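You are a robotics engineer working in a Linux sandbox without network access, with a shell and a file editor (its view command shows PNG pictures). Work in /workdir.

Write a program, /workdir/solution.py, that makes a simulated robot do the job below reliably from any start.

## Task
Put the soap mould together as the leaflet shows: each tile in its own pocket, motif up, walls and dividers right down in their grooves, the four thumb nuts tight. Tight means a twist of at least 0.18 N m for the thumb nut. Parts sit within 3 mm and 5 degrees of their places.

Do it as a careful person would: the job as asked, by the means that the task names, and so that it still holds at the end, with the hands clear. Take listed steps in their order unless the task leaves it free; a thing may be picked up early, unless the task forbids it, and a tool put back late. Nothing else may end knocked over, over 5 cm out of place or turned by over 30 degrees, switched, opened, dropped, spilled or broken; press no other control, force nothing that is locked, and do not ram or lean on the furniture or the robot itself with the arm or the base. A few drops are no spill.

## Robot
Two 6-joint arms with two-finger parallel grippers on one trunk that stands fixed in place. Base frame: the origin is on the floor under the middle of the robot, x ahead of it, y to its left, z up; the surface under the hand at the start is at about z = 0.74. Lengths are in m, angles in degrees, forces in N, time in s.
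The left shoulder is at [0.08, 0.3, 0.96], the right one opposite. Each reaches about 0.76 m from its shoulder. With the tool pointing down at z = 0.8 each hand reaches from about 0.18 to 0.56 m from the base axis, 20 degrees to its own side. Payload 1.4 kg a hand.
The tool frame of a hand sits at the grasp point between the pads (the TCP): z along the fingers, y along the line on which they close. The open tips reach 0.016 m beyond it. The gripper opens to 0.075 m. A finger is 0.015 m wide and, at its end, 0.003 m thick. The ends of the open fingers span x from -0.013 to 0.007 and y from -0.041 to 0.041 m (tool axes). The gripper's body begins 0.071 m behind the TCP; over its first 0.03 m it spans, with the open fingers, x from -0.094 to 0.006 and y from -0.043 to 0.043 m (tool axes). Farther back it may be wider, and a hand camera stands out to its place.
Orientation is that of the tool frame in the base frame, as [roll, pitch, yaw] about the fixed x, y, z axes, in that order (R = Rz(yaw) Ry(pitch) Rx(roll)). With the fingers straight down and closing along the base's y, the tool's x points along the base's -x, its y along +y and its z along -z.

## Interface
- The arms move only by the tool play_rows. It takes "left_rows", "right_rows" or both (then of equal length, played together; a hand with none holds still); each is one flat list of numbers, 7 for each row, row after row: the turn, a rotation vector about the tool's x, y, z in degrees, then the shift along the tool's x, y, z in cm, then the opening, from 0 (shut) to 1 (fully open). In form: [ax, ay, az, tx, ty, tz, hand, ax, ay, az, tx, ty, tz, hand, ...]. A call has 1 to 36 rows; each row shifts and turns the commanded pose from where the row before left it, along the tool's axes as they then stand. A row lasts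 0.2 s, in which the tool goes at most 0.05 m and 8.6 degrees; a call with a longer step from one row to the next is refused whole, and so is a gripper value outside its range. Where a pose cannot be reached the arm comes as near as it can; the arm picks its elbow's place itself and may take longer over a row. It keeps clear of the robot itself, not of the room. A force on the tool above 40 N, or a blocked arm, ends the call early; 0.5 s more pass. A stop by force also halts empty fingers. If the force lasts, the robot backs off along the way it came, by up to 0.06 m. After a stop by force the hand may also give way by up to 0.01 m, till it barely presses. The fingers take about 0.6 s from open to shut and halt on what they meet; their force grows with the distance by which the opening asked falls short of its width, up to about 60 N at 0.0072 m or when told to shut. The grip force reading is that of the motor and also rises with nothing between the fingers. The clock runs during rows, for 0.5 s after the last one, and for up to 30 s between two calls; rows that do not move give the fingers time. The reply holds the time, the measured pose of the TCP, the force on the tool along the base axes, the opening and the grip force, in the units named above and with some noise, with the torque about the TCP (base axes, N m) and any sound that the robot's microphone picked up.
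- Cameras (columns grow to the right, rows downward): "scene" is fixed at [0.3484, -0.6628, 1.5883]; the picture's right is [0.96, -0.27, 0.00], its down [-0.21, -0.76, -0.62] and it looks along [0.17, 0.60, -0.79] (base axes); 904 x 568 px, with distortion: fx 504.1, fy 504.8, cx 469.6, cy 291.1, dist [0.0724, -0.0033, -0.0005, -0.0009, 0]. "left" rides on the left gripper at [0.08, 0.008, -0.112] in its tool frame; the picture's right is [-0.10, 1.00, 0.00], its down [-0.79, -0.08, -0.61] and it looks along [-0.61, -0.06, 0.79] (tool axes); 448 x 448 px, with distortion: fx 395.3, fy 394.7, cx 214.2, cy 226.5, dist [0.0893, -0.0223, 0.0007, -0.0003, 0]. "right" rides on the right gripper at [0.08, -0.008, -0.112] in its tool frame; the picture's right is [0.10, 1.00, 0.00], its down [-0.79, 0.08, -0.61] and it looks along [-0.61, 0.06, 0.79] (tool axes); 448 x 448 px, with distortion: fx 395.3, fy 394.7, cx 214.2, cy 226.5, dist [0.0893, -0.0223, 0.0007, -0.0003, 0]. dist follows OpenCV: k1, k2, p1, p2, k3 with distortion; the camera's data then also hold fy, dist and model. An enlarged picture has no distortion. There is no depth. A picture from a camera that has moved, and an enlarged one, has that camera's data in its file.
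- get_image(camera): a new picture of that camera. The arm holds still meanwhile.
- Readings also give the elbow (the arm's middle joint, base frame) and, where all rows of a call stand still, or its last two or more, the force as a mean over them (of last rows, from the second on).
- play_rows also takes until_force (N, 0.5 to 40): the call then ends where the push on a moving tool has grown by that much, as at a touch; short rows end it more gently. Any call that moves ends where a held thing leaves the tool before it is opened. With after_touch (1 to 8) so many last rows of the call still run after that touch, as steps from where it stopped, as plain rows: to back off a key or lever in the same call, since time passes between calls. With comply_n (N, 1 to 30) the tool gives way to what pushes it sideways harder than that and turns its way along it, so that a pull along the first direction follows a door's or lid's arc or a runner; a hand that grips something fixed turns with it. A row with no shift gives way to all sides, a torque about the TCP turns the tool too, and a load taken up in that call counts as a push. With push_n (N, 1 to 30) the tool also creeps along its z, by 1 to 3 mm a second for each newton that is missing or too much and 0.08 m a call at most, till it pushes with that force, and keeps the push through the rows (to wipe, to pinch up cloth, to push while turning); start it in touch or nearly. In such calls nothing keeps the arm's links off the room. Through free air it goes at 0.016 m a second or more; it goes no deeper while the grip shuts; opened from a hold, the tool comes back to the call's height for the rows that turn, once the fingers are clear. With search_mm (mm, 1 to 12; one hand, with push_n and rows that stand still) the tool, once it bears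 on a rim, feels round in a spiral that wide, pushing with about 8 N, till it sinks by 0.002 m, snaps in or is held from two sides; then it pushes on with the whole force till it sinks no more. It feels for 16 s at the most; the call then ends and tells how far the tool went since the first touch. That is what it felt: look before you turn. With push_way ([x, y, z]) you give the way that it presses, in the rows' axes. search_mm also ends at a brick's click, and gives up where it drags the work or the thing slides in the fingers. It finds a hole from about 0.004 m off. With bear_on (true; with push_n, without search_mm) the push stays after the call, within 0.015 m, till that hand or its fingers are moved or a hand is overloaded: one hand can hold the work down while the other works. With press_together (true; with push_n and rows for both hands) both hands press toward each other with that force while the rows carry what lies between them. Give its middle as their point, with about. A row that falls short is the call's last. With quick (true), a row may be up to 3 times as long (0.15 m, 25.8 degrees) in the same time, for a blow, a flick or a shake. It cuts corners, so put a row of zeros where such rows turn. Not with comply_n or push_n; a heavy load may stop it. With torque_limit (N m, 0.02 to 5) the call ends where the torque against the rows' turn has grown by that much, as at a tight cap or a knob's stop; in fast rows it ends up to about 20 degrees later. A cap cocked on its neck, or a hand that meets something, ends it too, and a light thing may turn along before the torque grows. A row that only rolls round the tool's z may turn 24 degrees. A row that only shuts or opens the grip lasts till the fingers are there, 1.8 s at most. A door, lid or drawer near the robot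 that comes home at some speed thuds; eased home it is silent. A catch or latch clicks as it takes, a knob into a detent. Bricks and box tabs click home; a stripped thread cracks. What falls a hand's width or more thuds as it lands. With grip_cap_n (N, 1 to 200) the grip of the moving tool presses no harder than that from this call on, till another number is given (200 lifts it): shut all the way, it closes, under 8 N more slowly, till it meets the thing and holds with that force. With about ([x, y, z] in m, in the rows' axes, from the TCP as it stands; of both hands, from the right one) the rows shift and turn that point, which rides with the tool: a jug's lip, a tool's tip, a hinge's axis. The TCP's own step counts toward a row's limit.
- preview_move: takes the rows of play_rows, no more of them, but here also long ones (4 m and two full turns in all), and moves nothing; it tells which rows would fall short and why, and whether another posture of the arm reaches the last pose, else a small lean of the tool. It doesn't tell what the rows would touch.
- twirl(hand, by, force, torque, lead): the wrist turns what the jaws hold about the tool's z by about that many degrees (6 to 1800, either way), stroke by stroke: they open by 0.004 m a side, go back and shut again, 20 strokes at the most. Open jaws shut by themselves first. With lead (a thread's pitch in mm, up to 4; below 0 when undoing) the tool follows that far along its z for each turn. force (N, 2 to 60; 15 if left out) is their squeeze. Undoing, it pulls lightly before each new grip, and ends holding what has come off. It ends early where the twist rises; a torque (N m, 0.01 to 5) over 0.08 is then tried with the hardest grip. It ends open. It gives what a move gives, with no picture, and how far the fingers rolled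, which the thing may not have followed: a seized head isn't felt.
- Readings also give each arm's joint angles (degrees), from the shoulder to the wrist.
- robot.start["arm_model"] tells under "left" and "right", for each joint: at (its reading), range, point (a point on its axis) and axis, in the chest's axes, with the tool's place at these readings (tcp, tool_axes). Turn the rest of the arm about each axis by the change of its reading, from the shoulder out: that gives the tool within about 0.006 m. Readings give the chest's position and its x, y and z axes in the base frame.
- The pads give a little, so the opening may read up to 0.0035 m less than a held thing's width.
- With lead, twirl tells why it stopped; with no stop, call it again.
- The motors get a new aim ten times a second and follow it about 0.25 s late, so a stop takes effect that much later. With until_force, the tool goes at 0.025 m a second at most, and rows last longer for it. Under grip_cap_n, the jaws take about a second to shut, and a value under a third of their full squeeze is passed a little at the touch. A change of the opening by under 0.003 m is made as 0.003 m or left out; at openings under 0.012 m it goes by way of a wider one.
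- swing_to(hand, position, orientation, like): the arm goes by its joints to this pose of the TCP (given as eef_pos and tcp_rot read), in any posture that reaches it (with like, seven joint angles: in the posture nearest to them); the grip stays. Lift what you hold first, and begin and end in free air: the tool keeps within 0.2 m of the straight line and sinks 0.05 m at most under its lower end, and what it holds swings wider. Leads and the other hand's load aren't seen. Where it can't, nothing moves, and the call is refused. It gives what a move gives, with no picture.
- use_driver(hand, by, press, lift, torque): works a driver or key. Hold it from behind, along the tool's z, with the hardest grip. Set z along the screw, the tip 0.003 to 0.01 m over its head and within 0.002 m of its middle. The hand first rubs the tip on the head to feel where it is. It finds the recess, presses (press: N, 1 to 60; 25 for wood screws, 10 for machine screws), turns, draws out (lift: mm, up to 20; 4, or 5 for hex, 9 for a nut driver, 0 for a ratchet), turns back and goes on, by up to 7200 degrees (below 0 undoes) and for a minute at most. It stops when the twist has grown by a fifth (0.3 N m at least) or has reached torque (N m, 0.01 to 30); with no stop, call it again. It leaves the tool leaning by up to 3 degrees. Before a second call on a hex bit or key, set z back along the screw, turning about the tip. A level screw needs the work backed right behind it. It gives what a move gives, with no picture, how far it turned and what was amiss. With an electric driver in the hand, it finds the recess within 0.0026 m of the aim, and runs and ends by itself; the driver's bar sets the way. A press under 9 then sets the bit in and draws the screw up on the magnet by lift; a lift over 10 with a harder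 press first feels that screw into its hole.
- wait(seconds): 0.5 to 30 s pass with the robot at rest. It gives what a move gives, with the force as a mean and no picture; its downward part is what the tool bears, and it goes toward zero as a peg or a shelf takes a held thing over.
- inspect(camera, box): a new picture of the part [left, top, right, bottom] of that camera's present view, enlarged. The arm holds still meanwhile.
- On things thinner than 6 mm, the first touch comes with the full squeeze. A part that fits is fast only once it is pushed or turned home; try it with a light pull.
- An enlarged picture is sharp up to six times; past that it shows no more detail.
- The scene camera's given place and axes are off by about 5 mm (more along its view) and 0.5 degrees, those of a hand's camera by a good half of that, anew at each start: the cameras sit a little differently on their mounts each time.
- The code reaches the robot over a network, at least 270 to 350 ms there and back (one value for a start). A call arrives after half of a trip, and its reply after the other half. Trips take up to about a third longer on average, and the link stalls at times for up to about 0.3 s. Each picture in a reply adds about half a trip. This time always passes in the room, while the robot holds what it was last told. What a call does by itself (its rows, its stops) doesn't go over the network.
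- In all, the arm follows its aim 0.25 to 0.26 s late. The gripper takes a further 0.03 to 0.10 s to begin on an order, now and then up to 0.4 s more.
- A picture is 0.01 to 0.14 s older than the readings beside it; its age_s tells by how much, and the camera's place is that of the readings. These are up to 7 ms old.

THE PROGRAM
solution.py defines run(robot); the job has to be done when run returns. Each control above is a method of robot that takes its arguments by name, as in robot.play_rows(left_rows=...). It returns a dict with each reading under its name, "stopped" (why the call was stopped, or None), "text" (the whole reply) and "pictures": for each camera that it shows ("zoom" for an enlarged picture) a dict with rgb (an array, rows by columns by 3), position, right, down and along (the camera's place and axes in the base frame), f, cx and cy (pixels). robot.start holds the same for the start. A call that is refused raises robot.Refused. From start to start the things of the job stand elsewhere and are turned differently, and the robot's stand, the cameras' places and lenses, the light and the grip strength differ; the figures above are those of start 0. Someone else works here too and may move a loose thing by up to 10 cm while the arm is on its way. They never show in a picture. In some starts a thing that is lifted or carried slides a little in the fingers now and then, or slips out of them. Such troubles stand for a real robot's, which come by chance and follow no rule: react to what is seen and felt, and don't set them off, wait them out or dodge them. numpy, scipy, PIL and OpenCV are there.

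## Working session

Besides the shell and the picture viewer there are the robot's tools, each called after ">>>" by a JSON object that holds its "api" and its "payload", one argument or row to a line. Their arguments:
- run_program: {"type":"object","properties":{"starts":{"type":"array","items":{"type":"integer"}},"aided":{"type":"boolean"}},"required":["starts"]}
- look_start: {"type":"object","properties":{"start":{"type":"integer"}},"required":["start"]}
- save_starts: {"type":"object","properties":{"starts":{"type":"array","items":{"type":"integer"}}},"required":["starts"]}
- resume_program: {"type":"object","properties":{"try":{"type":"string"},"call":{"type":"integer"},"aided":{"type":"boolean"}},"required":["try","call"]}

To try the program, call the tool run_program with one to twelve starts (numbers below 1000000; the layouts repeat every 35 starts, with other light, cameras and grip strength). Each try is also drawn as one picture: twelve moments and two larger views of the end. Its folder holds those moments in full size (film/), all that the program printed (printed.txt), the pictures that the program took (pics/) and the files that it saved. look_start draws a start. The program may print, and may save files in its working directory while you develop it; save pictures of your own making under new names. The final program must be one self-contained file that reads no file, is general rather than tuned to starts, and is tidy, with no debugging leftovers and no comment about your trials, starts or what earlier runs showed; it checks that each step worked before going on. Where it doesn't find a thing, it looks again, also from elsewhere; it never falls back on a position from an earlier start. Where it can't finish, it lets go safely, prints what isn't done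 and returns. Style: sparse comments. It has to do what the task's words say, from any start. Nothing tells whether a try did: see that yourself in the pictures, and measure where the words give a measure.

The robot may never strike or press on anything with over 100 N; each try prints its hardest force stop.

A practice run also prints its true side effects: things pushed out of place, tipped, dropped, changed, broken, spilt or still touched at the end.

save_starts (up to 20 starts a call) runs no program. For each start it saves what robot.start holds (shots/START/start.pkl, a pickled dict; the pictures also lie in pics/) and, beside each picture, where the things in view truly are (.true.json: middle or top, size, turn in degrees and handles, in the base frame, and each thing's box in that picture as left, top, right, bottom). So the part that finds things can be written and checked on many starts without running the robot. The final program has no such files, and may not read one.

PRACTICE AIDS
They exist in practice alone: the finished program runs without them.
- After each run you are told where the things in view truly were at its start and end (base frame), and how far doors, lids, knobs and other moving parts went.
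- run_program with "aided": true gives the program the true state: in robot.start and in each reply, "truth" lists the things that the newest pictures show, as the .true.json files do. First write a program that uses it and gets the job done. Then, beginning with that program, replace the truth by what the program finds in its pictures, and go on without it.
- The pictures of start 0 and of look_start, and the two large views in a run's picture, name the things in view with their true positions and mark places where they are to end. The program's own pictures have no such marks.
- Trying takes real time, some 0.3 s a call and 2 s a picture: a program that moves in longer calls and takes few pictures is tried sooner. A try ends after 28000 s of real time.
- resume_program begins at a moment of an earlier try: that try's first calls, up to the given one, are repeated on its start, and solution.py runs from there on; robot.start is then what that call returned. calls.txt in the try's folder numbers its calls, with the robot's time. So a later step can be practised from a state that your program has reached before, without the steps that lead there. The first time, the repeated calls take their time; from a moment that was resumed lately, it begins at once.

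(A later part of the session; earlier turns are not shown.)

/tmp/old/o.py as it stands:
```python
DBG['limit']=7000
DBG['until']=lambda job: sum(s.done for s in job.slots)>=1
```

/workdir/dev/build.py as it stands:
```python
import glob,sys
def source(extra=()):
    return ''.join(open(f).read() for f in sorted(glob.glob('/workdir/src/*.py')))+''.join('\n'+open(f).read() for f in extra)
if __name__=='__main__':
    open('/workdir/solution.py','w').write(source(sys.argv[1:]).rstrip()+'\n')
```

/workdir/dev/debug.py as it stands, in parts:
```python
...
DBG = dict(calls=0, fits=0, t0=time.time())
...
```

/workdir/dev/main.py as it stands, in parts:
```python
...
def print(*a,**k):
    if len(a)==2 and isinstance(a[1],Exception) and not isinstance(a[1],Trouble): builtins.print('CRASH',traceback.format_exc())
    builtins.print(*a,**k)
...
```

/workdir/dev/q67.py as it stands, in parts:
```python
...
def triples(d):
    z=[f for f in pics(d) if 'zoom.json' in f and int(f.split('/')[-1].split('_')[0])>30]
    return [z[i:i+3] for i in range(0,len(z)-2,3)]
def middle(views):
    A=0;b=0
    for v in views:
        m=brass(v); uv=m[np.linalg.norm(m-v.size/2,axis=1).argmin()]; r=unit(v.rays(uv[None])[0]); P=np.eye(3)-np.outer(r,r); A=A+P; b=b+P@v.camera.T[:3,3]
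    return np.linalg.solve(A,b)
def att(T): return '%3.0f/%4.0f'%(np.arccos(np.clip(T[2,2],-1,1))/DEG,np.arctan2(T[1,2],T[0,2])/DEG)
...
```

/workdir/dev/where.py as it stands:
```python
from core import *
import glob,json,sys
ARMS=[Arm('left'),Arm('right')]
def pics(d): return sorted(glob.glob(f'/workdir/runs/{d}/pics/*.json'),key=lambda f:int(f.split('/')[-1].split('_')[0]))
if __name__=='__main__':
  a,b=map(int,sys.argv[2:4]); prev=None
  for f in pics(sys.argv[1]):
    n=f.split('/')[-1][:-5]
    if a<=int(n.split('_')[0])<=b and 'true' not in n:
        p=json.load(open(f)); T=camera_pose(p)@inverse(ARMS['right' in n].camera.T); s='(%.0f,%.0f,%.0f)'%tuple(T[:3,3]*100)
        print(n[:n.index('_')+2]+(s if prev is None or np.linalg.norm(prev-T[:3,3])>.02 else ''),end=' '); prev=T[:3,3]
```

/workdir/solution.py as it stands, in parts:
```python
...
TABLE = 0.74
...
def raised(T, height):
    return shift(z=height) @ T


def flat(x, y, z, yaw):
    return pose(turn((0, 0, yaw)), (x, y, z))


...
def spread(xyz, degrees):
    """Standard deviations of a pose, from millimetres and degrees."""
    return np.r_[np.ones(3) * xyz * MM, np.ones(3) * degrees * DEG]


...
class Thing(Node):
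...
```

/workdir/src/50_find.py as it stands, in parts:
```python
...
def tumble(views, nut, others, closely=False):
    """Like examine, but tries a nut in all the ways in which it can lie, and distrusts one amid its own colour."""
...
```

```bash
cd /workdir; cat dev/q67.py; echo ------; cat dev/q68.py; echo -----; cat dev/mocks.sh; echo ----; cat dev/q66.py; echo ----; cat /tmp/v068.py | head -60
```

```text
from where import *
import time
def load(f):
    p=json.load(open(f)); p['rgb']=cv2.imread(f[:-4]+'png')[...,::-1].copy(); return View(p,Node(camera_pose(p)))
def triples(d):
    z=[f for f in pics(d) if 'zoom.json' in f and int(f.split('/')[-1].split('_')[0])>30]
    return [z[i:i+3] for i in range(0,len(z)-2,3)]
def middle(views):
    A=0;b=0
    for v in views:
        m=brass(v); uv=m[np.linalg.norm(m-v.size/2,axis=1).argmin()]; r=unit(v.rays(uv[None])[0]); P=np.eye(3)-np.outer(r,r); A=A+P; b=b+P@v.camera.T[:3,3]
    return np.linalg.solve(A,b)
def att(T): return '%3.0f/%4.0f'%(np.arccos(np.clip(T[2,2],-1,1))/DEG,np.arctan2(T[1,2],T[0,2])/DEG)
if __name__=='__main__':
  print({d.split('/')[-1]:len(triples(d.split('/')[-1])) for d in glob.glob('/workdir/runs/06[4-9]*')})
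  for fs in triples('068_start261'):
    views=list(map(load,fs)); m=middle(views); nut=Thing('nut',flat(*m[:2],TABLE,0)); F=stance(nut)[0]; o=[]
    for incline, yaw in [(0, 0), (180, 0), *itertools.product((50, 90), range(0, 360, 30))]:
        nut.T = F @ flat(0, 0, 0, yaw * DEG) @ nut_rest(incline * DEG)
        o.append((examine(views, nut, sliding(nut, 2.5, 8 if incline % 180 else 1), [], closely=True), nut.T))
    o.sort(key=lambda x:-x[0]); print(fs[0][-14:-10],m.round(3),' | '.join('%.2f %s'%(v,att(T)) for v,T in o[:6]))
------
from q67 import *
DOUBT=spread(float(sys.argv[1]),.3)
for d in sys.argv[2:]:
  for fs in triples(d):
    views=list(map(load,fs)); m=middle(views); nut=Thing('nut',flat(*m[:2],TABLE,0)); F=stance(nut)[0]; o=[]
    for v in views: v.camera.T=raised(v.camera.T,.751-m[2]); v.doubt=DOUBT
    for incline, yaw in [(0, 0), (180, 0), *itertools.product((50, 90), range(0, 360, 30))]:
        nut.T = F @ flat(0, 0, 0, yaw * DEG) @ nut_rest(incline * DEG)
        o.append((examine(views, nut, sliding(nut, 2.5, 8 if incline % 180 else 1), [], closely=True), np.array([resemblance(v,nut) for v in views]), nut.T))
    o.sort(key=lambda x:-x[0]-2*x[1][:,0].mean()); u=[]
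    for x in o:
        if all(x[2][:3,2]@y[2][:3,2]<.94 for y in u): u.append(x)
    print(sys.argv[1],d[-3:],fs[0][-14:-10],'dz %.0f'%((.751-m[2])*1e3),' | '.join('%.2f %.2f %s %s'%(v,s[:,0].mean(),s[:,1].round(2),att(T)) for v,s,T in u[:2]))
-----
#!/bin/bash
cd /workdir/dev; (W=2000 python mock.py $1 > /tmp/m1.txt 2>&1 & W=2000 python mock.py $2 > /tmp/m2.txt 2>&1; wait)
cat /tmp/m1.txt /tmp/m2.txt | python -c "
import sys,re
n=0
for l in sys.stdin:
    w=l.split(); n+=1
    if w[1]!='OK' or '!' in l or int(w[-1])>25 or l.count('PUT')>7: print(w[0],w[1],w[2],'PUT',l.count('PUT'),'BASE',l.count('BASE'),re.findall(r'![a-z ]*',l)[:2],w[-1])
print(n,'runs')"
----
from core import *
import glob,json
B={260:(.426,-.017,178),261:(.41,-.046,-175),262:(.422,-.012,99),263:(.453,.039,-92),265:(.445,.013,-90),266:(.45,.045,-95),267:(.422,.01,-90),268:(.401,-.083,86),269:(.413,.028,-79)}
cols=[]
for k,(x,y,a) in B.items():
    d=f'../runs/068_start{k}'; base=Thing('base',flat(x,y,TABLE,a*DEG)); slots=sum(leaflet(),[])
    parts=[Thing(s.kind,s.poses[0].copy(),s.name,parent=base) for s in slots]; nuts=[t for t in parts if t.kind=='nut']; rest=[t for t in parts if t.kind!='nut']
    last={}
    for f in sorted(glob.glob(d+'/pics/*_left.json')+glob.glob(d+'/pics/*_right.json'),key=lambda f:int(f.split('/')[-1].split('_')[0])):
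        p=json.load(open(f)); arm=ARMS[f.endswith('right.json')] if 'ARMS' in globals() else (ARMS:=[Arm('left'),Arm('right')])[f.endswith('right.json')]
        T=camera_pose(p)@inverse(arm.camera.T)
        for i,n in enumerate(nuts):
            if abs(planar(T)[0]-planar(n.world)[0])<.035 and T[2,3]<.875: last[i]=f,p,arm,T
    col=[];zs=[]
    for i,n in enumerate(nuts):
        f,p,arm,T=last[i]; p['rgb']=cv2.imread(f[:-4]+'png')[...,::-1].copy(); best=(-1,)
        for z0 in (0,.003,.006):
            arm.tool.T=T.copy(); arm.tool.T[:3,3]=n.world[:3,3]+(0,0,.0152)-T[:3,2]*.012; n.T[2,3]=NUT_SEAT+z0
            view=View(p,arm.camera).mask_gripper(.042)
            fit=Fit([view],[base,n]+rest,{arm.tool:spread(4,2),n:spread((0,0,2),0)},spacing=3)
            s=fit.search(count=20000).search(count=1000).refine().support()[0]
            best=max(best,(s,(n.T[2,3]-NUT_SEAT)*1e3))
        zs.append('%+.1f(%.2f)'%best[::-1]); im=p['rgb'][90:250,135:295,::-1].copy(); cv2.putText(im,f'{k}',(2,12),0,.45,(0,255,255),1); col.append(im)
    cols.append(np.vstack(col)); print(k,*zs,flush=True)
cv2.imwrite('../pics/nuts068b.png',np.hstack(cols))
----
import numpy as np
D={260:((.426,-.017,178),dict(pink=(.482,-.057),teal=(.368,-.053),purple=(.485,.019),orange=(.428,.022),blue=(.371,.024),b1=(.531,-.022),b2=(.323,-.012))),
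261:((.41,-.046,-175),dict(pink=(.47,-.08),yellow=(.414,-.084),teal=(.356,-.09),purple=(.464,-.003),orange=(.407,-.008),blue=(.35,-.013),b1=(.515,-.038),b2=(.307,-.054))),
262:((.422,-.012,99),dict(pink=(.392,-.075),yellow=(.384,-.019),teal=(.374,.038),purple=(.468,-.062),orange=(.46,-.007),blue=(.45,.05),b1=(.439,-.115),b2=(.404,.09))),
263:((.453,.039,-92),dict(pink=(.494,.094),yellow=(.492,.037),teal=(.489,-.02),purple=(.416,.098),orange=(.414,.041),blue=(.412,-.017),b1=(.448,-.064),b2=(.457,.143))),
265:((.445,.013,-90),dict(pink=(.484,.071),yellow=(.484,.013),teal=(.483,-.044),purple=(.406,.07),orange=(.406,.013),blue=(.407,-.044),b1=(.444,-.091),b2=(.445,.118))),
266:((.45,.045,-95),dict(pink=(.493,.098),yellow=(.488,.042),teal=(.482,-.015),purple=(.416,.106),orange=(.411,.049),blue=(.405,-.008),b1=(.459,.148),b2=(.44,-.058))),
267:((.422,.01,-90),dict(pink=(.461,.067),yellow=(.461,.009),teal=(.461,-.048),purple=(.384,.067),orange=(.384,.009),blue=(.383,-.047),b1=(.423,-.094),b2=(.423,.114))),
268:((.401,-.083,86),dict(pink=(.358,-.137),yellow=(.362,-.081),teal=(.366,-.023),orange=(.439,-.086),blue=(.443,-.029),b1=(.409,.02),b2=(.394,-.187))),
269:((.413,.028,-79),dict(pink=(.439,.092),yellow=(.45,.035),teal=(.461,-.021),purple=(.363,.077),orange=(.375,.021),blue=(.385,-.035),b1=(.432,-.073),b2=(.393,.13)))}
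for k,((x,y,a),p) in D.items():
    print(k,' '.join('%s(%.0f,%.0f)'%(n,(z:=(complex(*v)-complex(x,y))*np.exp(-1j*np.radians(a))*1e3).real,z.imag) for n,v in p.items()))
```

```bash
cd /workdir; for d in runs/068_* runs/069_*; do echo $d $(stat -c %y $d/printed.txt | cut -c12-19) $(stat -c %w $d | cut -c12-19); done
sed -n 372,386p src/50_find.py; grep -n "tumble(" src/*.py
cat > dev/q70.py <<'E'
from q67 import *
for fs in triples('068_start261')[:3]+triples('068_start261')[-1:]:
    t=time.time(); views=list(map(load,fs)); m=middle(views); nut=Thing('nut',flat(*m[:2],TABLE,0))
    for v in views: v.camera.T=raised(v.camera.T,.751-m[2]); v.doubt=spread(2.5,.3)
    print(round(tumble(views,nut,[],closely=True),2),att(nut.T),round(time.time()-t,1),flush=True)
E
cd dev; (timeout 45 python q70.py > /tmp/q70.txt 2>&1 & W=2000 timeout 45 python mock.py 0 25 > /tmp/m1.txt 2>&1; wait); cat /tmp/q70.txt; cut -c1-100 /tmp/m1.txt; cd ..; python dev/build.py; python -c "import solution; print('ok')"; wc -l solution.py
```

```text
runs/068_start260 14:58:06 14:11:10
runs/068_start261 15:15:49 14:10:30
runs/068_start262 14:53:08 14:10:30
runs/068_start263 14:56:48 14:10:44
runs/068_start264 14:36:52 14:10:46
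runs/068_start265 14:55:16 14:10:30
runs/068_start266 14:56:51 14:10:30
runs/068_start267 14:53:49 14:10:44
runs/068_start268 14:54:39 14:10:46
runs/068_start269 14:53:25 14:11:10
runs/069_start264 20:02:55 20:02:55
def tumble(views, nut, others, closely=False):
    """Like examine, but tries a nut in all the ways in which it can lie, and distrusts one amid its own colour."""
    F, options = stance(nut)[0], []
    clear = [view for view in views if closely and len(showing(view, surface(nut), others)) > 20]
    for incline, yaw in [(0, 0), (180, 0), *itertools.product((50, 90), range(0, 360, 30))]:
        nut.T = F @ flat(0, 0, 0, yaw * DEG) @ nut_rest(incline * DEG)
        value = examine(views, nut, sliding(nut, 2.5, 8 if incline % 180 else 1), others, closely=closely)
        options.append((value + 0.7 * sum(resemblance(view, nut) for view in clear), value, nut.T))
    _, value, nut.T = max(options, key=lambda option: option[0])
    return value - halo(best_views(views, nut), apply(nut.world, NUT_HEAD), others)


def find_base(views, base, riders, known, within=np.inf):
    """Moves the base to its likeliest place within that distance, and tells how well the views bear that out."""
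    before, poses, options = base.T, candidates(views, [Rest('base')], 6) + [base.T] * bool(riders), []
src/50_find.py:372:def tumble(views, nut, others, closely=False):
src/50_find.py:459:                value = tumble(views, trial, known + found) if rolled else examine(views, trial, prior, known + found, closely=False)
src/60_job.py:262:        if tumble(self.close_views(nut), nut, self.around(nut), True) < 0.42:
0.58  90/  48 12.1
0.43  90/  66 12.6
0.6  90/  62 11.8
0 OK 32s PUT nut(0.48,0.20,0):0 PUT nut(0.42,0.48,18):1 BASE(0.47,0.01,-91)>(0.44,0.01,-89) yR2 oR2 
ok
2957 solution.py
```

```bash
cd /workdir; python - <<'E'
import glob,os,subprocess,collections
R=collections.defaultdict(list)
for d in sorted(glob.glob('runs/0[3-6]*')):
    try:
        b=int(subprocess.check_output(['stat','-c','%W',d])); e=os.path.getmtime(d+'/printed.txt'); n=sum(1 for _ in open(d+'/calls.txt'))
        R[d[5:8]].append('%d/%d'%((e-b)/60,n))
    except Exception as x: pass
for k,v in R.items(): print(k,len(v),*v)
E
```

```text
030 1 -2338/176
031 6 -2301/944 -2299/925 -2284/998 -2278/1271 -2283/1464 -2286/1109
032 1 -2270/206
033 1 -2269/159
034 1 -2268/176
035 1 -2256/382
036 1 -2253/390
037 1 -2252/392
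038 1 -2246/576
039 1 -2222/391
040 10 -2169/944 -2106/2435 -2135/1951 -2146/1503 -2166/1091 -2126/2526 -2188/698 -2189/697 -2128/2336 -2118/2732
041 10 -1952/1442 -1981/1116 -1981/1087 -2006/581 -1979/1076 -1982/1034 -1979/1075 -1945/1742 -1961/1319 -1972/1301
042 10 -1881/1080 -1912/377 -1881/1098 -1796/1596 -1883/987 -1879/1093 -1907/487 -1880/1144 -1876/1244 -1901/720
043 10 -1765/2 -1765/2 -1765/2 -1765/2 -1765/2 -1765/2 -1765/2 -1765/2 -1765/2 -1765/2
044 1 -1721/1351
045 1 -1465/1486
046 1 -844/244
047 1 -835/269
048 10 -757/1269 -763/1220 -760/1240 -762/1143 -770/1023 -766/1074 -756/1327 -766/1038 -767/1083 -761/1125
049 1 -673/694
050 1 -670/715
051 1 -663/225
052 10 -613/942 -611/953 -614/1015 -616/916 -607/1048 -613/963 -600/1498 -615/1068 -610/940 -608/1142
053 1 -548/556
054 1 -521/149
055 10 -454/1037 -456/986 -452/1069 -449/1129 -447/1176 -447/1147 -446/1155 -457/969 -454/1007 -448/1108
056 10 -319/990 -314/1055 -311/1147 -314/1044 -312/1043 -282/1946 -301/1310 -312/1091 -307/1145 -312/1184
057 1 -256/173
058 10 -212/1142 -211/1144 -216/956 -217/984 -216/988 -214/1036 -203/1493 -243/401 -214/976 -217/1000
059 1 -185/509
060 1 -143/1217
061 1 -106/1155
062 1 -100/157
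063 10 -57/994 -51/1182 -55/1082 -54/1011 -53/1036 -52/1054 -54/1067 -69/794 -54/1099 -55/1018
064 1 14/675
065 10 40/994 42/1135 33/861 36/937 42/1073 1/66 20/676 47/1163 38/1030 37/948
066 1 34/1037
067 1 2/84
068 10 46/1070 65/1593 42/1014 46/1076 26/704 44/1046 46/1096 43/977 43/1008 42/937
069 1 0/1
```

```bash
cd /workdir; cp solution.py /tmp/solution_070.py; cat dev/build.py; ls -t dev/*.py | head -20 | tr '\n' ' '; grep -l "^def run" dev/*.py | xargs ls -t | head -3 | while read f; do echo "## $f"; cat $f | head -60; done; sed -n 125,260p src/80_job.py; cat runs/068_start264/printed.txt | head; (cd dev; timeout 10 python where.py 068_start264 560 704 | cut -c1-1800)
```

```text
import glob,sys
def source(extra=()):
    return ''.join(open(f).read() for f in sorted(glob.glob('/workdir/src/*.py')))+''.join('\n'+open(f).read() for f in extra)
if __name__=='__main__':
    open('/workdir/solution.py','w').write(source(sys.argv[1:]).rstrip()+'\n')
dev/q70.py dev/fall.py dev/q68.py dev/q67.py dev/where.py dev/q66.py dev/o.py dev/q65.py dev/q64.py dev/q63.py dev/q62.py dev/q61.py dev/q60.py dev/main.py dev/q56.py dev/q55.py dev/q50.py dev/q54.py dev/q53.py dev/q52.py ## dev/main.py
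# ======== dev main
import resource, sys, builtins
DBG['quiet']=('examine','find_mount')
def xy(T): return '(%.3f,%.3f,%.3f,%.0f)'%(T[0,3],T[1,3],T[2,3],yaw_of(T)/DEG)
def show(a):
    if isinstance(a,Arm): return a.name
    if isinstance(a,Thing): return a.name+xy(a.world)
    if isinstance(a,Slot): return 'slot '+a.name
    if isinstance(a,Plan): return f'{a.arm.name} {show(a.part)} cost {a.cost:.1f} lean {a.lean/DEG:.0f} tilt {np.arccos(-a.grasp[2,2])/DEG:.0f} at {a.grasp[0,3]*1e3:.0f} open {a.opening*1e3:.0f}'
    if isinstance(a,np.ndarray) and a.shape==(4,4): return xy(a)
    return ''
def logged(name):
    f=getattr(Job,name)
    def g(self,*a,**k):
        say('>',name,*map(show,a))
        try: return f(self,*a,**k)
        except Trouble as e:
            if not hasattr(e,'told'): e.told=1; say('!! in',name,e)
            raise
    setattr(Job,name,g)
for _n in 'spot_base calibrate search pick put_down hand_over place tighten slide drag_base arrange recover lose return_rack bring stand_up scrutinise draw_near'.split(): logged(_n)
_misfit=Job.misfit
def misfit(self,part,where):
    m=_misfit(self,part,where); s='misfit %s'%tw(inverse(self.base.world@where)@part.world).round(1)
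    if s!=DBG.get('last') and m[0]<0.03: say('  ',s,'xy %.1f z %.1f..%.1f'%tuple(np.array(m)*1e3))
    DBG['last']=s; return m
Job.misfit=misfit
_search=Job.search
def search(self,*a,**k):
    before=set(self.things); _search(self,*a,**k); say('  found',*[show(t) for t in self.things if t not in before],'LOST',[t.name for t in self.lost()])
Job.search=search
_advance=Job.advance
class Stop(BaseException): pass
def advance(self):
    checkpoint(self)
    if DBG.get('until') and DBG['until'](self) or time.time()-DBG['t0']>DBG.get('limit',1e9): raise Stop
    return _advance(self)
Job.advance=advance
def run(robot):
    robot=Tap(robot); job=resume(robot) or Job(robot)
    try: job.work()
    except Stop: say('stop')
    except Exception: traceback.print_exc(file=sys.stdout)
    say('END',sum(s.done for s in job.slots),'done; MB',resource.getrusage(0).ru_maxrss//1024,'cpu %.0f'%time.process_time())
    print(' '*2100+'.')
def print(*a,**k):
    if len(a)==2 and isinstance(a[1],Exception) and not isinstance(a[1],Trouble): builtins.print('CRASH',traceback.format_exc())
    builtins.print(*a,**k)
_mistaken=mistaken
def mistaken(view,part,twin,others):
    v=[markings(view,Thing(twin.kind,part.T@shift(x*MM),parent=part.parent),others) for x in range(-9,10)]
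    say('  kind check: own %.1f other %.1f at %d broadside %s'%(markings(view,part,others),max(v),np.argmax(v)-9,broadside(view,part)))
    return _mistaken(view,part,twin,others)
## dev/x_nut.py
MODE=open('/workdir/dev/mode.txt').read().split()
def run(robot):
    robot=Tap(robot); self=job=resume(robot); rig=job.rig
    _close=Job.close
    def close(self,way):
        _close(self,way); say('closed',way.arm.opening,rig.reply[way.arm.name+'_finger_force'])
        if MODE[0]=='light':
            rig.grip({way.arm:way.arm.width-0.002}); say('eased',way.arm.opening,rig.reply[way.arm.name+'_finger_force'])
    Job.close=close
    _play=Rig.play
    def play(self,paths,**o):
        try: r=_play(self,paths,**o)
        except Trouble: r='left the tool'
        if r and 'left the tool' in r:
            say('w',[a.opening for a in rig.arms])
            for k in range(3): rig.picture('right')
            raise Stop
        return r
    Rig.play=play
    try:
        job.advance(); job.advance()
    except Stop: pass
    say(robot.wait(seconds=2)['text'][-200:])
    rig.right.held=None
    for v in job.scan(bump(np.array([0.31,-0.15]),0.08),2): pass
    print(' '*2100+'.')
## dev/x_drag.py
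def run(robot):
    robot=Tap(robot); self=job=resume(robot); rig,base=job.rig,job.base
    for s in job.slots:
        if s.part: s.part.attach(None); job.things.remove(s.part); s.part=None
    DBG['verbose']=1
    def look(tag):
        for arm in rig.arms:
            v=rig.look(arm); T=base.T; Tt=arm.tool.T
            fit=Fit([v],[base],{base:on_table(10,5),arm.tool:spread(0.3,0.1)},job.things); fit.search(count=20000).refine()
            say(tag,arm.name,xy(base.T),'stud in tool',apply(inverse(arm.tool.T)@base.T,grips[arm][0])*1e3,'tool',Tt[:3,3]*1e3)
            arm.tool.T=Tt
    for dy,dx,dyaw in ((0.028,0,7),(-0.03,0.03,-7)):
        goal=shift(dx,dy)@base.world@flat(0,0,0,dyaw*DEG)
        studs=[np.r_[slot.poses[0][:2,3],0.062] for slot in self.steps[-1]]
        grips=base_drag(rig.arms,base,goal,studs,self.around(base)); say('goal',xy(goal),[g[0] for g in grips.values()])
        self.use(rig.left); planned=base.world
        at=lambda arm,B: shift(*apply(B,grips[arm][0])-apply(planned,grips[arm][0]))@grips[arm][1]
        for arm in rig.arms:
            self.swing(arm,raised(at(arm,base.world),0.045),0.026); self.sight(arm,base)
        for rise in (0.033,0):
            rig.follow({arm:rig.rows_along(arm,[raised(at(arm,base.world),rise)],0.012) for arm in rig.arms})
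        look('down')
        rig.grip({arm:0 for arm in rig.arms},grip_cap_n=15)
        look('shut')
        way=line(base.world,goal,0.009,3*DEG); base.T=goal
        rig.follow({arm:rig.reachable(arm,[at(arm,B) for B in way]) for arm in rig.arms})
        look('moved')
        rig.follow({arm:rig.reachable(arm,[at(arm,goal)]*2) for arm in rig.arms})
        look('again')
        rig.grip({arm:0.026 for arm in rig.arms})
        look('open')
        rig.follow({arm:rig.rows_along(arm,[raised(at(arm,goal),0.045)],0.015) for arm in rig.arms})
        look('up')
    print(' '*2100+'.')
    def deliver(self, arm, slots):
        """Puts the part in this hand into one of the slots, or else down on the table."""
        def easiest(goals):
            poses = np.array(goals).reshape(-1, 4, 4) @ inverse(part.T)
            cost = strain(arm, poses, ENTRY[part.kind] + 0.008, 4 * DEG) + 0.3 * abs(arm.solve(poses) - arm.q).max(1) ** 2
            cost += [max(0.002 - clearance(T, hand_points(arm.width + 0.004), self.around(part), table=False), 0) / 0.0005 for T in poses]
            return (cost + 0.05 * np.arange(len(poses))).argmin() if np.isfinite(cost).any() else None

        part = arm.held
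        arm.tries += 1
        options = [(slot, where) for slot in slots if slot.name == part.name for where in slot.poses]
        if options and arm.tries <= 3 and arm.pivoted() < 25 * DEG:
            i = easiest([self.base.world @ where for _, where in options])
            if i is not None:
                return self.place(arm, *options[i])
        for blindly in (False, True)[arm.tries > 5:]:
            part.T = inverse(arm.way.grasp) if blindly else part.T
            lying = Thing(part.kind, pose(arm.way.attitude, part.world[:3, 3]))
            goals = free_places(lying, self.around(part), self.outline, self.anywhere([arm], part))
            i = easiest(goals)
            if i is not None:
                return self.put_down(arm, goals[i], blindly)
        raise Trouble(f'there is no place for the {part.name}')

    def bring(self, part, slot):
        """Makes a part ready for a slot that it cannot be taken straight to; tells whether there was a way."""
        entry, goals = ENTRY[slot.kind], self.goals(slot)
        if self.draw_near(part):
            return True
        if part.kind == 'nut' and not upright(part):
            return self.stand_up(part)
        ways = [way for way in (plan(arm, part, self.things) for arm in self.rig.arms) if way]
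        if upright(part) and 'divider' not in part.kind:
            for arm in self.rig.arms if ways else ():
                suits = lambda goal: (way := plan(arm, part, self.things, goals, entry, at=goal)) and way.cost < AWKWARD - 3
                if plan(arm, part, self.things, goals, entry, offered=True) and self.relocate(part, self.anywhere([arm], part), suits=suits):
                    return True
            return False
        for to_table in (False, True):
            for giver in [way.arm for way in ways]:
                taker = self.rig.other(giver)
                if to_table:
                    standing = Thing(part.kind, shift(0.4, 0, TABLE))
                    goals = free_places(standing, self.around(part), self.outline, self.anywhere([taker], part))[:6]
                way = goals and handover(giver, taker, part, self.things, goals, entry)
                if way:
                    self.hand_over(*way)
                    return True
        return False

    def fill(self, slots):
        """Takes up a part for one of these slots, or does what is needed before that."""
        pairs = [(slot, part) for slot in slots for part in self.loose() if part.name == slot.name]
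        for nut in [t for t in self.loose() if t.fallen and t.kind == 'nut']:
            self.scrutinise(nut)
        strays = [t for t in self.loose() if t.parent is None and not grounded(t)]
        if strays:
            top = max(strays, key=lambda t: stance(t)[0][2, 3])
            if all(part is not top for _, part in pairs):
                if self.relocate(top, self.anywhere(self.nearest_first(top)[:1], top)) or self.draw_near(top):
                    return
            pairs = [(slot, part) for slot, part in pairs if part is top] or pairs
        if not pairs:
            self.search()
            if any(t.name == slot.name for t in self.loose() for slot in slots):
                return
            raise Trouble(f'the {slots[0].name} is nowhere to be seen')
        best = None
        for rank in (0, 1):
            for slot, part in pairs:
                if upright(part) and not (best and best.cost < EASY):
                    way = plan(self.nearest_first(part)[rank], part, self.things, self.goals(slot), ENTRY[slot.kind])
                    best = way if way and (not best or way.cost < best.cost) else best
        if not best or best.cost > AWKWARD:
            pairs.sort(key=lambda pair: np.linalg.norm(pair[1].world[:3, 3] - self.nearest_first(pair[1])[0].foot))
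            if any(self.bring(part, slot) for slot, part in pairs):
                return
            if not best:
                self.make_room(pairs[0][1])
                raise Trouble(f'no hand can bring the {pairs[0][1].name} to its place')
        elif (best.cost > EASY or best.part.parent) and self.draw_near(best.part):
            return
        self.pick(best)

    def adopt(self):
        """Counts parts that turn out to lie in their places."""
        for slot, part in itertools.product(self.due(), self.loose()):
            for where in slot.poses:
                if not slot.part and part.parent is None and part.name == slot.name:
                    aside, low, _ = self.misfit(part, where)
                    if self.seated(part, where) or part.kind == 'nut' and upright(part) and aside < 0.009 and low < 0.006:
                        self.fix(part, slot, where)

    def advance(self):
        """Does the next thing that is due, and tells whether there was any."""
        self.adopt()
        due, holding = self.due(), [arm for arm in self.rig.arms if arm.held]
        if not due:
            return False
        if self.base not in self.things:
            self.search()
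            if self.base not in self.things:
                raise Trouble('the base is nowhere to be seen')
        elif holding:
            self.deliver(holding[0], [slot for slot in due if not slot.part])
        elif self.arranged is None or gap(self.arranged, self.base.world)[0] > 0.03:
            self.arrange()
            self.arranged = self.base.world
        elif any(slot.part for slot in due):
            self.tighten(next(slot for slot in due if slot.part))
        else:
            if all(t.parent is self.base for t in self.parts if 'divider' in t.kind):
                self.return_rack()
            self.fill(due)
        return True

    def recover(self, looking=True):
        """Gets the hands clear after a trouble, and looks at what has changed."""
        rig = self.rig
        for arm in rig.arms:
            part = arm.held
            if part and (arm.opening < 0.6 * arm.width or part.parent is not arm.tool):
                arm.held = None
                if part.parent is arm.tool:
                    self.lose(part)
            if not arm.held and arm.asked == 0 and arm.opening > 0.002:
                rig.grip({arm: arm.opening + 0.008})
            if not arm.held and arm.tool.T[2, 3] < TABLE + 0.15 and self.alarm is None:
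                self.alarm = arm.tool.T[:3, 3]
        if apart(rig.left.body(), rig.right.body()) < 0.03:
            self.withdraw([arm for arm in rig.arms if not arm.held])
        for arm in sorted(rig.arms, key=lambda arm: bool(arm.held)):
            if arm.tool.T[2, 3] < TABLE + 0.15:
                self.rise(arm, HOVER + (ENTRY[arm.held.kind] if arm.held else 0))
            if rig.other(arm).held and not arm.held:
                self.park(arm)
Trouble: stopped in row 20 (right hand): the held thing left the tool; the commanded pose is now the measured one
Trouble: the rack is not where it was
Trouble: the bar is not where it was
Trouble: the bar does not sit right
Trouble: no hand can bring the bar to its place
Trouble: no hand can bring the bar to its place
Trouble: no hand can bring the bar to its place
Trouble: no hand can bring the bar to its place
Trouble: no hand can bring the bar to its place
Trouble: no hand can bring the bar to its place
560_l(44,-1,86) 561_r(32,-6,89) 563_l(44,-2,85) 564_r(32,-6,89) 566_l(44,-2,81) 567_r(32,-6,89) 570_l(44,-2,84) 571_r(32,-6,89) 574_l(59,23,83) 576_l 578_l 589_l(46,1,88) 590_r(43,-12,89) 592_l(46,1,87) 593_r(43,-12,89) 595_l(46,1,87) 596_r(43,-12,89) 598_l(46,1,86) 599_r(43,-12,89) 601_l(46,1,85) 602_r(43,-12,89) 604_l(46,1,81) 605_r(43,-12,89) 608_l(46,1,84) 609_r(43,-12,89) 612_l(54,26,83) 614_l 624_l(42,-5,88) 625_r(41,-19,89) 627_l(43,-5,87) 628_r(41,-19,89) 630_l(43,-5,87) 631_r(41,-19,89) 633_l(43,-5,86) 634_r(41,-19,89) 636_l(42,-5,85) 637_r(41,-19,89) 639_l(43,-5,81) 640_r(41,-19,89) 643_l(43,-5,84) 644_r(41,-19,89) 647_l(58,25,81) 649_l 654_l(68,28,81) 658_r(47,-52,78) 659_r 661_r(54,-47,79) 663_r 673_r(43,-12,86) 674_l(43,5,91) 676_r(43,-13,86) 677_l(43,5,91) 679_r(43,-13,85) 680_l(43,5,91) 682_r(43,-12,84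) 683_l(43,5,91) 685_r(43,-13,83) 686_l(43,5,91) 689_r(43,-13,85) 690_l(43,5,91) 693_r(76,-38,78) 700_r(59,-35,77) 701_r 704_r(47,-44,96) 
```

```bash
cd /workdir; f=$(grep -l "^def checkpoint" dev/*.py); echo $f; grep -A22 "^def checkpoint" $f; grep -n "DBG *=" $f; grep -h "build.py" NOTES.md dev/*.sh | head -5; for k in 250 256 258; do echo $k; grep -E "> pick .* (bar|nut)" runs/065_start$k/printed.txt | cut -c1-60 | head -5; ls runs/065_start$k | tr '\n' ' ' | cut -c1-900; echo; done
```

```text
dev/debug.py
def checkpoint(job):
    r=job.rig.robot; job.rig.robot=None; rep=job.rig.reply; job.rig.reply=None
    os.makedirs('ck',exist_ok=True); open(f"ck/{DBG['calls']}.pkl",'wb').write(dumps(job)); job.rig.robot=r; job.rig.reply=rep
import io
class _P(pickle.Pickler):
    def persistent_id(s,o):
        if isinstance(o,type) and o.__name__ in globals() and globals()[o.__name__] is o: return ('c',o.__name__)
        if isinstance(o,Shape): return ('s',[k for k,v in SHAPES.items() if v is o][0])
    def reducer_override(s,o):
        if not isinstance(o,type) and type(o).__name__ in globals() and globals()[type(o).__name__] is type(o) and hasattr(o,'__dict__'):
            import copyreg; return copyreg._reconstructor,(type(o),object,None),o.__dict__
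        return NotImplemented
class _U(pickle.Unpickler):
    def persistent_load(s,p): return globals()[p[1]] if p[0]=='c' else SHAPES[p[1]]
def dumps(o): b=io.BytesIO(); _P(b).dump(o); return b.getvalue()
def restore(path,robot):
    job=_U(open(path,'rb')).load(); job.rig.robot=robot
    for t in [job.base,job.rack]+job.parts: t.__dict__.setdefault('fallen',0)
    DBG['calls']=int(os.path.basename(path)[:-4])
    DECK.T = shift(*np.mean([apply(arm.links[0], arm.foot) - arm.foot for arm in job.rig.arms], 0)[:2], TABLE)
    if robot is not None and 'left_eef_pos' in robot.start: job.rig.update(robot.start)
    return job

4:DBG = dict(calls=0, fits=0, t0=time.time())
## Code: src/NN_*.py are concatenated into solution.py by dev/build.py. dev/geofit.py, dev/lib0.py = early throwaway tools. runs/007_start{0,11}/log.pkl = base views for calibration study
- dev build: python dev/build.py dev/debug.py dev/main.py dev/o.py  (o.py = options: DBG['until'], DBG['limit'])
250
[58 171s] > pick left nut(0.326,0.038,0.740,-0) cost 0.0 lea
[72 200s] > pick right nut(0.337,-0.055,0.740,-0) cost 0.0 l
[88 225s] > pick right nut(0.341,-0.128,0.740,-0) cost 0.0 l
[528 1004s] > pick right bar(0.618,-0.489,0.740,-67) cost 3.
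[562 1071s] > pick right bar(0.719,-0.274,0.740,-162) cost 5
calls.txt ck film film.png fits pics printed.txt solution.py 

256
[58 171s] > pick left nut(0.326,0.019,0.740,-0) cost 0.0 lea
[72 206s] > pick left nut(0.322,0.082,0.740,0) cost 0.0 lean
[85 235s] > pick right nut(0.322,-0.033,0.740,0) cost 0.0 le
[539 959s] > pick right bar(0.584,-0.381,0.740,-80) cost 3.0
[590 1059s] > pick right bar(0.575,-0.217,0.740,-89) cost 5.
calls.txt ck film film.png fits pics printed.txt solution.py 

258
[66 154s] > pick right nut(0.366,-0.029,0.740,0) cost 0.0 le
[85 182s] > pick left nut(0.371,0.054,0.740,0) cost 0.0 lean
[101 209s] > pick left nut(0.315,0.058,0.740,0) cost 0.0 lea
[558 961s] > pick right bar(0.652,-0.464,0.740,120) cost 5.1
[611 1056s] > pick right bar(0.548,-0.261,0.740,-95) cost 4.
calls.txt ck film film.png fits pics printed.txt solution.py 
```

```bash
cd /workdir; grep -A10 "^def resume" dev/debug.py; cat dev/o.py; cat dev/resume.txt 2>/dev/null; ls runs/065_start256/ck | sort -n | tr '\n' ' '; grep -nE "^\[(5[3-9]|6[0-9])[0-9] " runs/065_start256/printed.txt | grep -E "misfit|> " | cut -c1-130
```

```text
def resume(robot):
    import glob
    t=robot.start['t'] if 't' in robot.start else float(robot.start['text'].split('t: ')[1].split()[0])
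    if t==0: return None
    best=[]
    for f in glob.glob('/workdir/runs/*/ck/*.pkl'):
        n=int(os.path.basename(f)[:-4]); c=os.path.dirname(f)+'/../calls.txt'
        if not os.path.exists(c): continue
        for l in open(c):
            w=l.split()
            if w and w[0]==str(n) and abs(float(w[1])-t)<0.06: best.append(f)
DBG['until']=lambda job: True
58.pkl 116.pkl 128.pkl 145.pkl 154.pkl 171.pkl 182.pkl 202.pkl 212.pkl 229.pkl 239.pkl 247.pkl 261.pkl 273.pkl 287.pkl 299.pkl 322.pkl 335.pkl 358.pkl 368.pkl 394.pkl 405.pkl 428.pkl 439.pkl 462.pkl 474.pkl 497.pkl 509.pkl 529.pkl 539.pkl 553.pkl 570.pkl 590.pkl 601.pkl 621.pkl 633.pkl 647.pkl 323:[539 959s] > return_rack
324:[539 959s] > pick right bar(0.584,-0.381,0.740,-80) cost 3.0 lean 0 tilt 25 at -21 open 52
328:[553 970s] > place right slot bar (-0.104,0.000,0.070,90)
331:[560 990s]    misfit [ 0.3  0.8 29.1  0.   0.1 -0. ] xy 0.8 z 28.9..29.4
333:[563 995s]    misfit [ 0.4 -0.7 15.  -0.1  0.1  0.3] xy 1.2 z 14.8..15.3
335:[566 1001s]    misfit [ 1.  -0.  -0.2  0.4 -0.1  0.1] xy 1.0 z -0.6..0.1
336:[567 1005s]    misfit [ 2.   1.3  0.2  0.5 -0.3  0.2] xy 2.0 z -0.6..0.9
338:[570 1008s]    misfit [ 0.2  0.2 -0.1  0.2 -0.1  0.1] xy 0.5 z -0.4..0.1
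339:[570 1008s] > return_rack
340:[570 1008s] > bring bar(0.679,-0.046,0.740,101) slot bar
341:[570 1008s] > draw_near bar(0.679,-0.046,0.740,101)
342:[570 1020s] > slide right bar(0.679,-0.046,0.740,101) (-0.087,0.008,0.024,-13) (0.026,0.169,0.000,-32) 
348:[583 1043s] > lose bar(0.587,-0.228,0.740,70)
351:[583 1043s] > recover
352:[584 1048s] > search
354:[590 1059s] > return_rack
355:[590 1059s] > draw_near bar(0.575,-0.217,0.740,-89)
356:[590 1059s] > pick right bar(0.575,-0.217,0.740,-89) cost 5.2 lean 0 tilt 25 at 6 open 52
359:[601 1069s] > place right slot bar (0.104,0.000,0.070,-90)
362:[608 1090s]    misfit [-1.1 -2.2 31.  -0.   0.7 -1. ] xy 4.0 z 29.8..32.1
364:[611 1094s]    misfit [ 0.6  0.5 25.9 -0.  -0.2  0.1] xy 0.7 z 25.5..26.3
366:[614 1098s]    misfit [-0.1  0.4 16.7  0.1  0.1  0.1] xy 0.6 z 16.5..16.8
368:[617 1105s]    misfit [-0.2 -0.6  0.   0.   0.   0.3] xy 1.2 z -0.0..0.1
369:[618 1114s]    misfit [-0.7 -2.  -0.8 -0.4 -0.2  0.3] xy 2.6 z -1.2..-0.4
371:[621 1121s]    misfit [-0.7 -0.6 -0.6 -0.5  0.2  0.4] xy 1.3 z -1.1..-0.1
372:[621 1121s] > return_rack
373:[621 1121s] > pick left nut(0.508,0.381,0.740,-5) cost 0.2 lean 0 tilt 5 at -0 open 42
377:[633 1133s] > place left slot nut (-0.104,0.084,0.086,120)
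380:[640 1151s]    misfit [-0.6  0.1  9.6  0.1  0.4  0.7] xy 0.6 z 9.6..9.6
382:[643 1160s]    misfit [-0.6 -0.7  0.3 -0.3  0.8 -0.3] xy 0.7 z 0.3..0.3
383:[644 1165s]    misfit [-0.4 -2.   2.3 -0.3  0.7 -0.3] xy 2.0 z 2.3..2.3
385:[647 1169s]    misfit [ 0.2 -0.5 -0.   0.1 -0.7  0. ] xy 0.5 z -0.0..-0.0
386:[647 1169s] > tighten slot nut
392:[656 1198s] > recover
394:[659 1208s] > search
399:[661 1213s] > recover
403:[662 1214s] > recover
407:[663 1215s] > recover
411:[664 1215s] > recover
415:[665 1216s] > recover
419:[666 1216s] > recover
423:[667 1217s] > recover
427:[668 1217s] > recover
431:[669 1218s] > recover
435:[670 1218s] > recover
439:[671 1219s] > recover
443:[672 1219s] > recover
447:[673 1220s] > recover
451:[674 1220s] > recover
455:[675 1221s] > recover
```

```bash
cd /workdir; cat > dev/o.py <<'E'
DBG['until']=lambda job: any(s.part and s.kind=='nut' for s in job.slots)
DBG['limit']=480
E
python dev/build.py dev/debug.py dev/main.py dev/o.py
(cd dev; nohup sh -c 'W=2000 timeout 200 python mock.py 4 8 25 30 > /tmp/m1.txt 2>&1; sed -i "s/\[:3\]+triples(.068_start261.)\[-1:\]/[3:]/" q70.py; timeout 120 python q70.py > /tmp/q70.txt 2>&1' >/dev/null 2>&1 &)
```

```text
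(no output)
```

>>> {"api": "resume_program", "payload": {
  "try": "065_start256",
  "call": 539
}}

```text
start 256: the program ran to its end; ended at 971 s after 7 calls; force stops 0; side effects: none; picture: runs/070_start256/film.png
truly, at the start (base frame, m): mould base middle [0.481, -0.047, 0.786], turned -87.0 degrees; pink motif tile middle [0.557, -0.346, 0.747], turned -104.0 degrees; yellow motif tile middle [0.343, -0.429, 0.747], turned 25.0 degrees; teal motif tile middle [0.459, -0.271, 0.747], turned -116.0 degrees; purple motif tile middle [0.36, -0.237, 0.747], turned -81.0 degrees; orange motif tile middle [0.531, -0.445, 0.747], turned -179.0 degrees; blue motif tile middle [0.342, -0.315, 0.747], turned -97.0 degrees; long wall middle [0.317, 0.304, 0.765], turned -88.0 degrees; end wall middle [0.441, 0.307, 0.765], turned 89.0 degrees; cross divider middle [0.615, 0.222, 0.771], turned -64.0 degrees; clamp bar middle [0.68, -0.39, 0.745], turned 108.0 degrees; long wall middle [0.393, 0.258, 0.765], turned 93.0 degrees; end wall middle [0.494, 0.236, 0.765], turned -104.0 degrees; cross divider middle [0.65, 0.239, 0.771], turned -64.0 degrees; clamp bar middle [0.686, -0.042, 0.745], turned -79.0 degrees; long divider middle [0.579, 0.204, 0.771], turned -64.0 degrees
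truly, at the end (base frame, m): mould base middle [0.449, -0.013, 0.786], turned -85.0 degrees; pink motif tile middle [0.482, 0.048, 0.762], turned -85.0 degrees; yellow motif tile middle [0.487, -0.009, 0.762], turned 95.0 degrees; teal motif tile middle [0.492, -0.066, 0.762], turned -85.0 degrees; purple motif tile middle [0.405, 0.04, 0.762], turned -85.0 degrees; orange motif tile middle [0.41, -0.016, 0.762], turned -85.0 degrees; blue motif tile middle [0.416, -0.073, 0.762], turned -85.0 degrees; long wall middle [0.366, -0.02, 0.785], turned -85.0 degrees; end wall middle [0.442, 0.075, 0.785], turned -175.0 degrees; cross divider middle [0.451, -0.041, 0.785], turned 5.0 degrees; clamp bar middle [0.593, -0.379, 0.745], turned 101.0 degrees; long wall middle [0.532, -0.006, 0.785], turned 95.0 degrees; end wall middle [0.457, -0.102, 0.785], turned 5.0 degrees; cross divider middle [0.447, 0.015, 0.785], turned 5.0 degrees; clamp bar middle [0.686, -0.042, 0.745], turned -79.0 degrees; long divider middle [0.449, -0.013, 0.785], turned -85.0 degrees
[539 547s] resumed /workdir/runs/065_start256/ck/539.pkl
[539 547s] > recover
[540 548s] TEXT ["right joints allow a turn about the tool's z of: [20.0, -220.0]"]
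[540 548s] > search
[541 549s] TEXT ["right joints allow a turn about the tool's z of: [30.0, -210.0]"]
[546 556s]   found LOST []
[546 556s] stop
[546 556s] END 13 done; MB 115 cpu 3
                                                                                                                                                                                                                                                                                                                                                                                                                                                                                                                                                                                                                                                                                                                                                                                                                                                                                                                                                                                                                                                                                                                                                                                                                                                                                                                                                                                                                                                                                                                                                                                                                                                                                                                                                                                                                                                                                                                                                                                                                                                                                                                                                                                    .
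```

```bash
cd /workdir; cp /tmp/solution_068.py solution.py; cut -c1-40 /tmp/m1.txt; cat /tmp/q70.txt; grep -E "misfit|> |!!|CRASH|END|Trouble" runs/070*/printed.txt | cut -c1-130
```

```text
4 OK 17s BASE(0.47,-0.03,54)>(0.43,-0.00
8 OK 11s BASE(0.46,-0.05,86)>(0.42,-0.03
25 OK 22s PUT nut(0.35,-0.25,-12):0 PUT 
30 OK 12s oR2 pR3 tR3 bR2 yR9 PUT purple
0.65  90/ 137 4.8
0.69  90/  82 4.4
0.72  90/  82 4.5
0.34  90/  -1 4.5
0.44  90/ -21 5.3
[539 547s] > recover
[540 548s] > search
[546 556s] END 13 done; MB 115 cpu 3
```

```bash
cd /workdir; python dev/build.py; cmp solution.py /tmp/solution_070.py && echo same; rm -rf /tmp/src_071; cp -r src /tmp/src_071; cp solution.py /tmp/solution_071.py
```

```text
same
```

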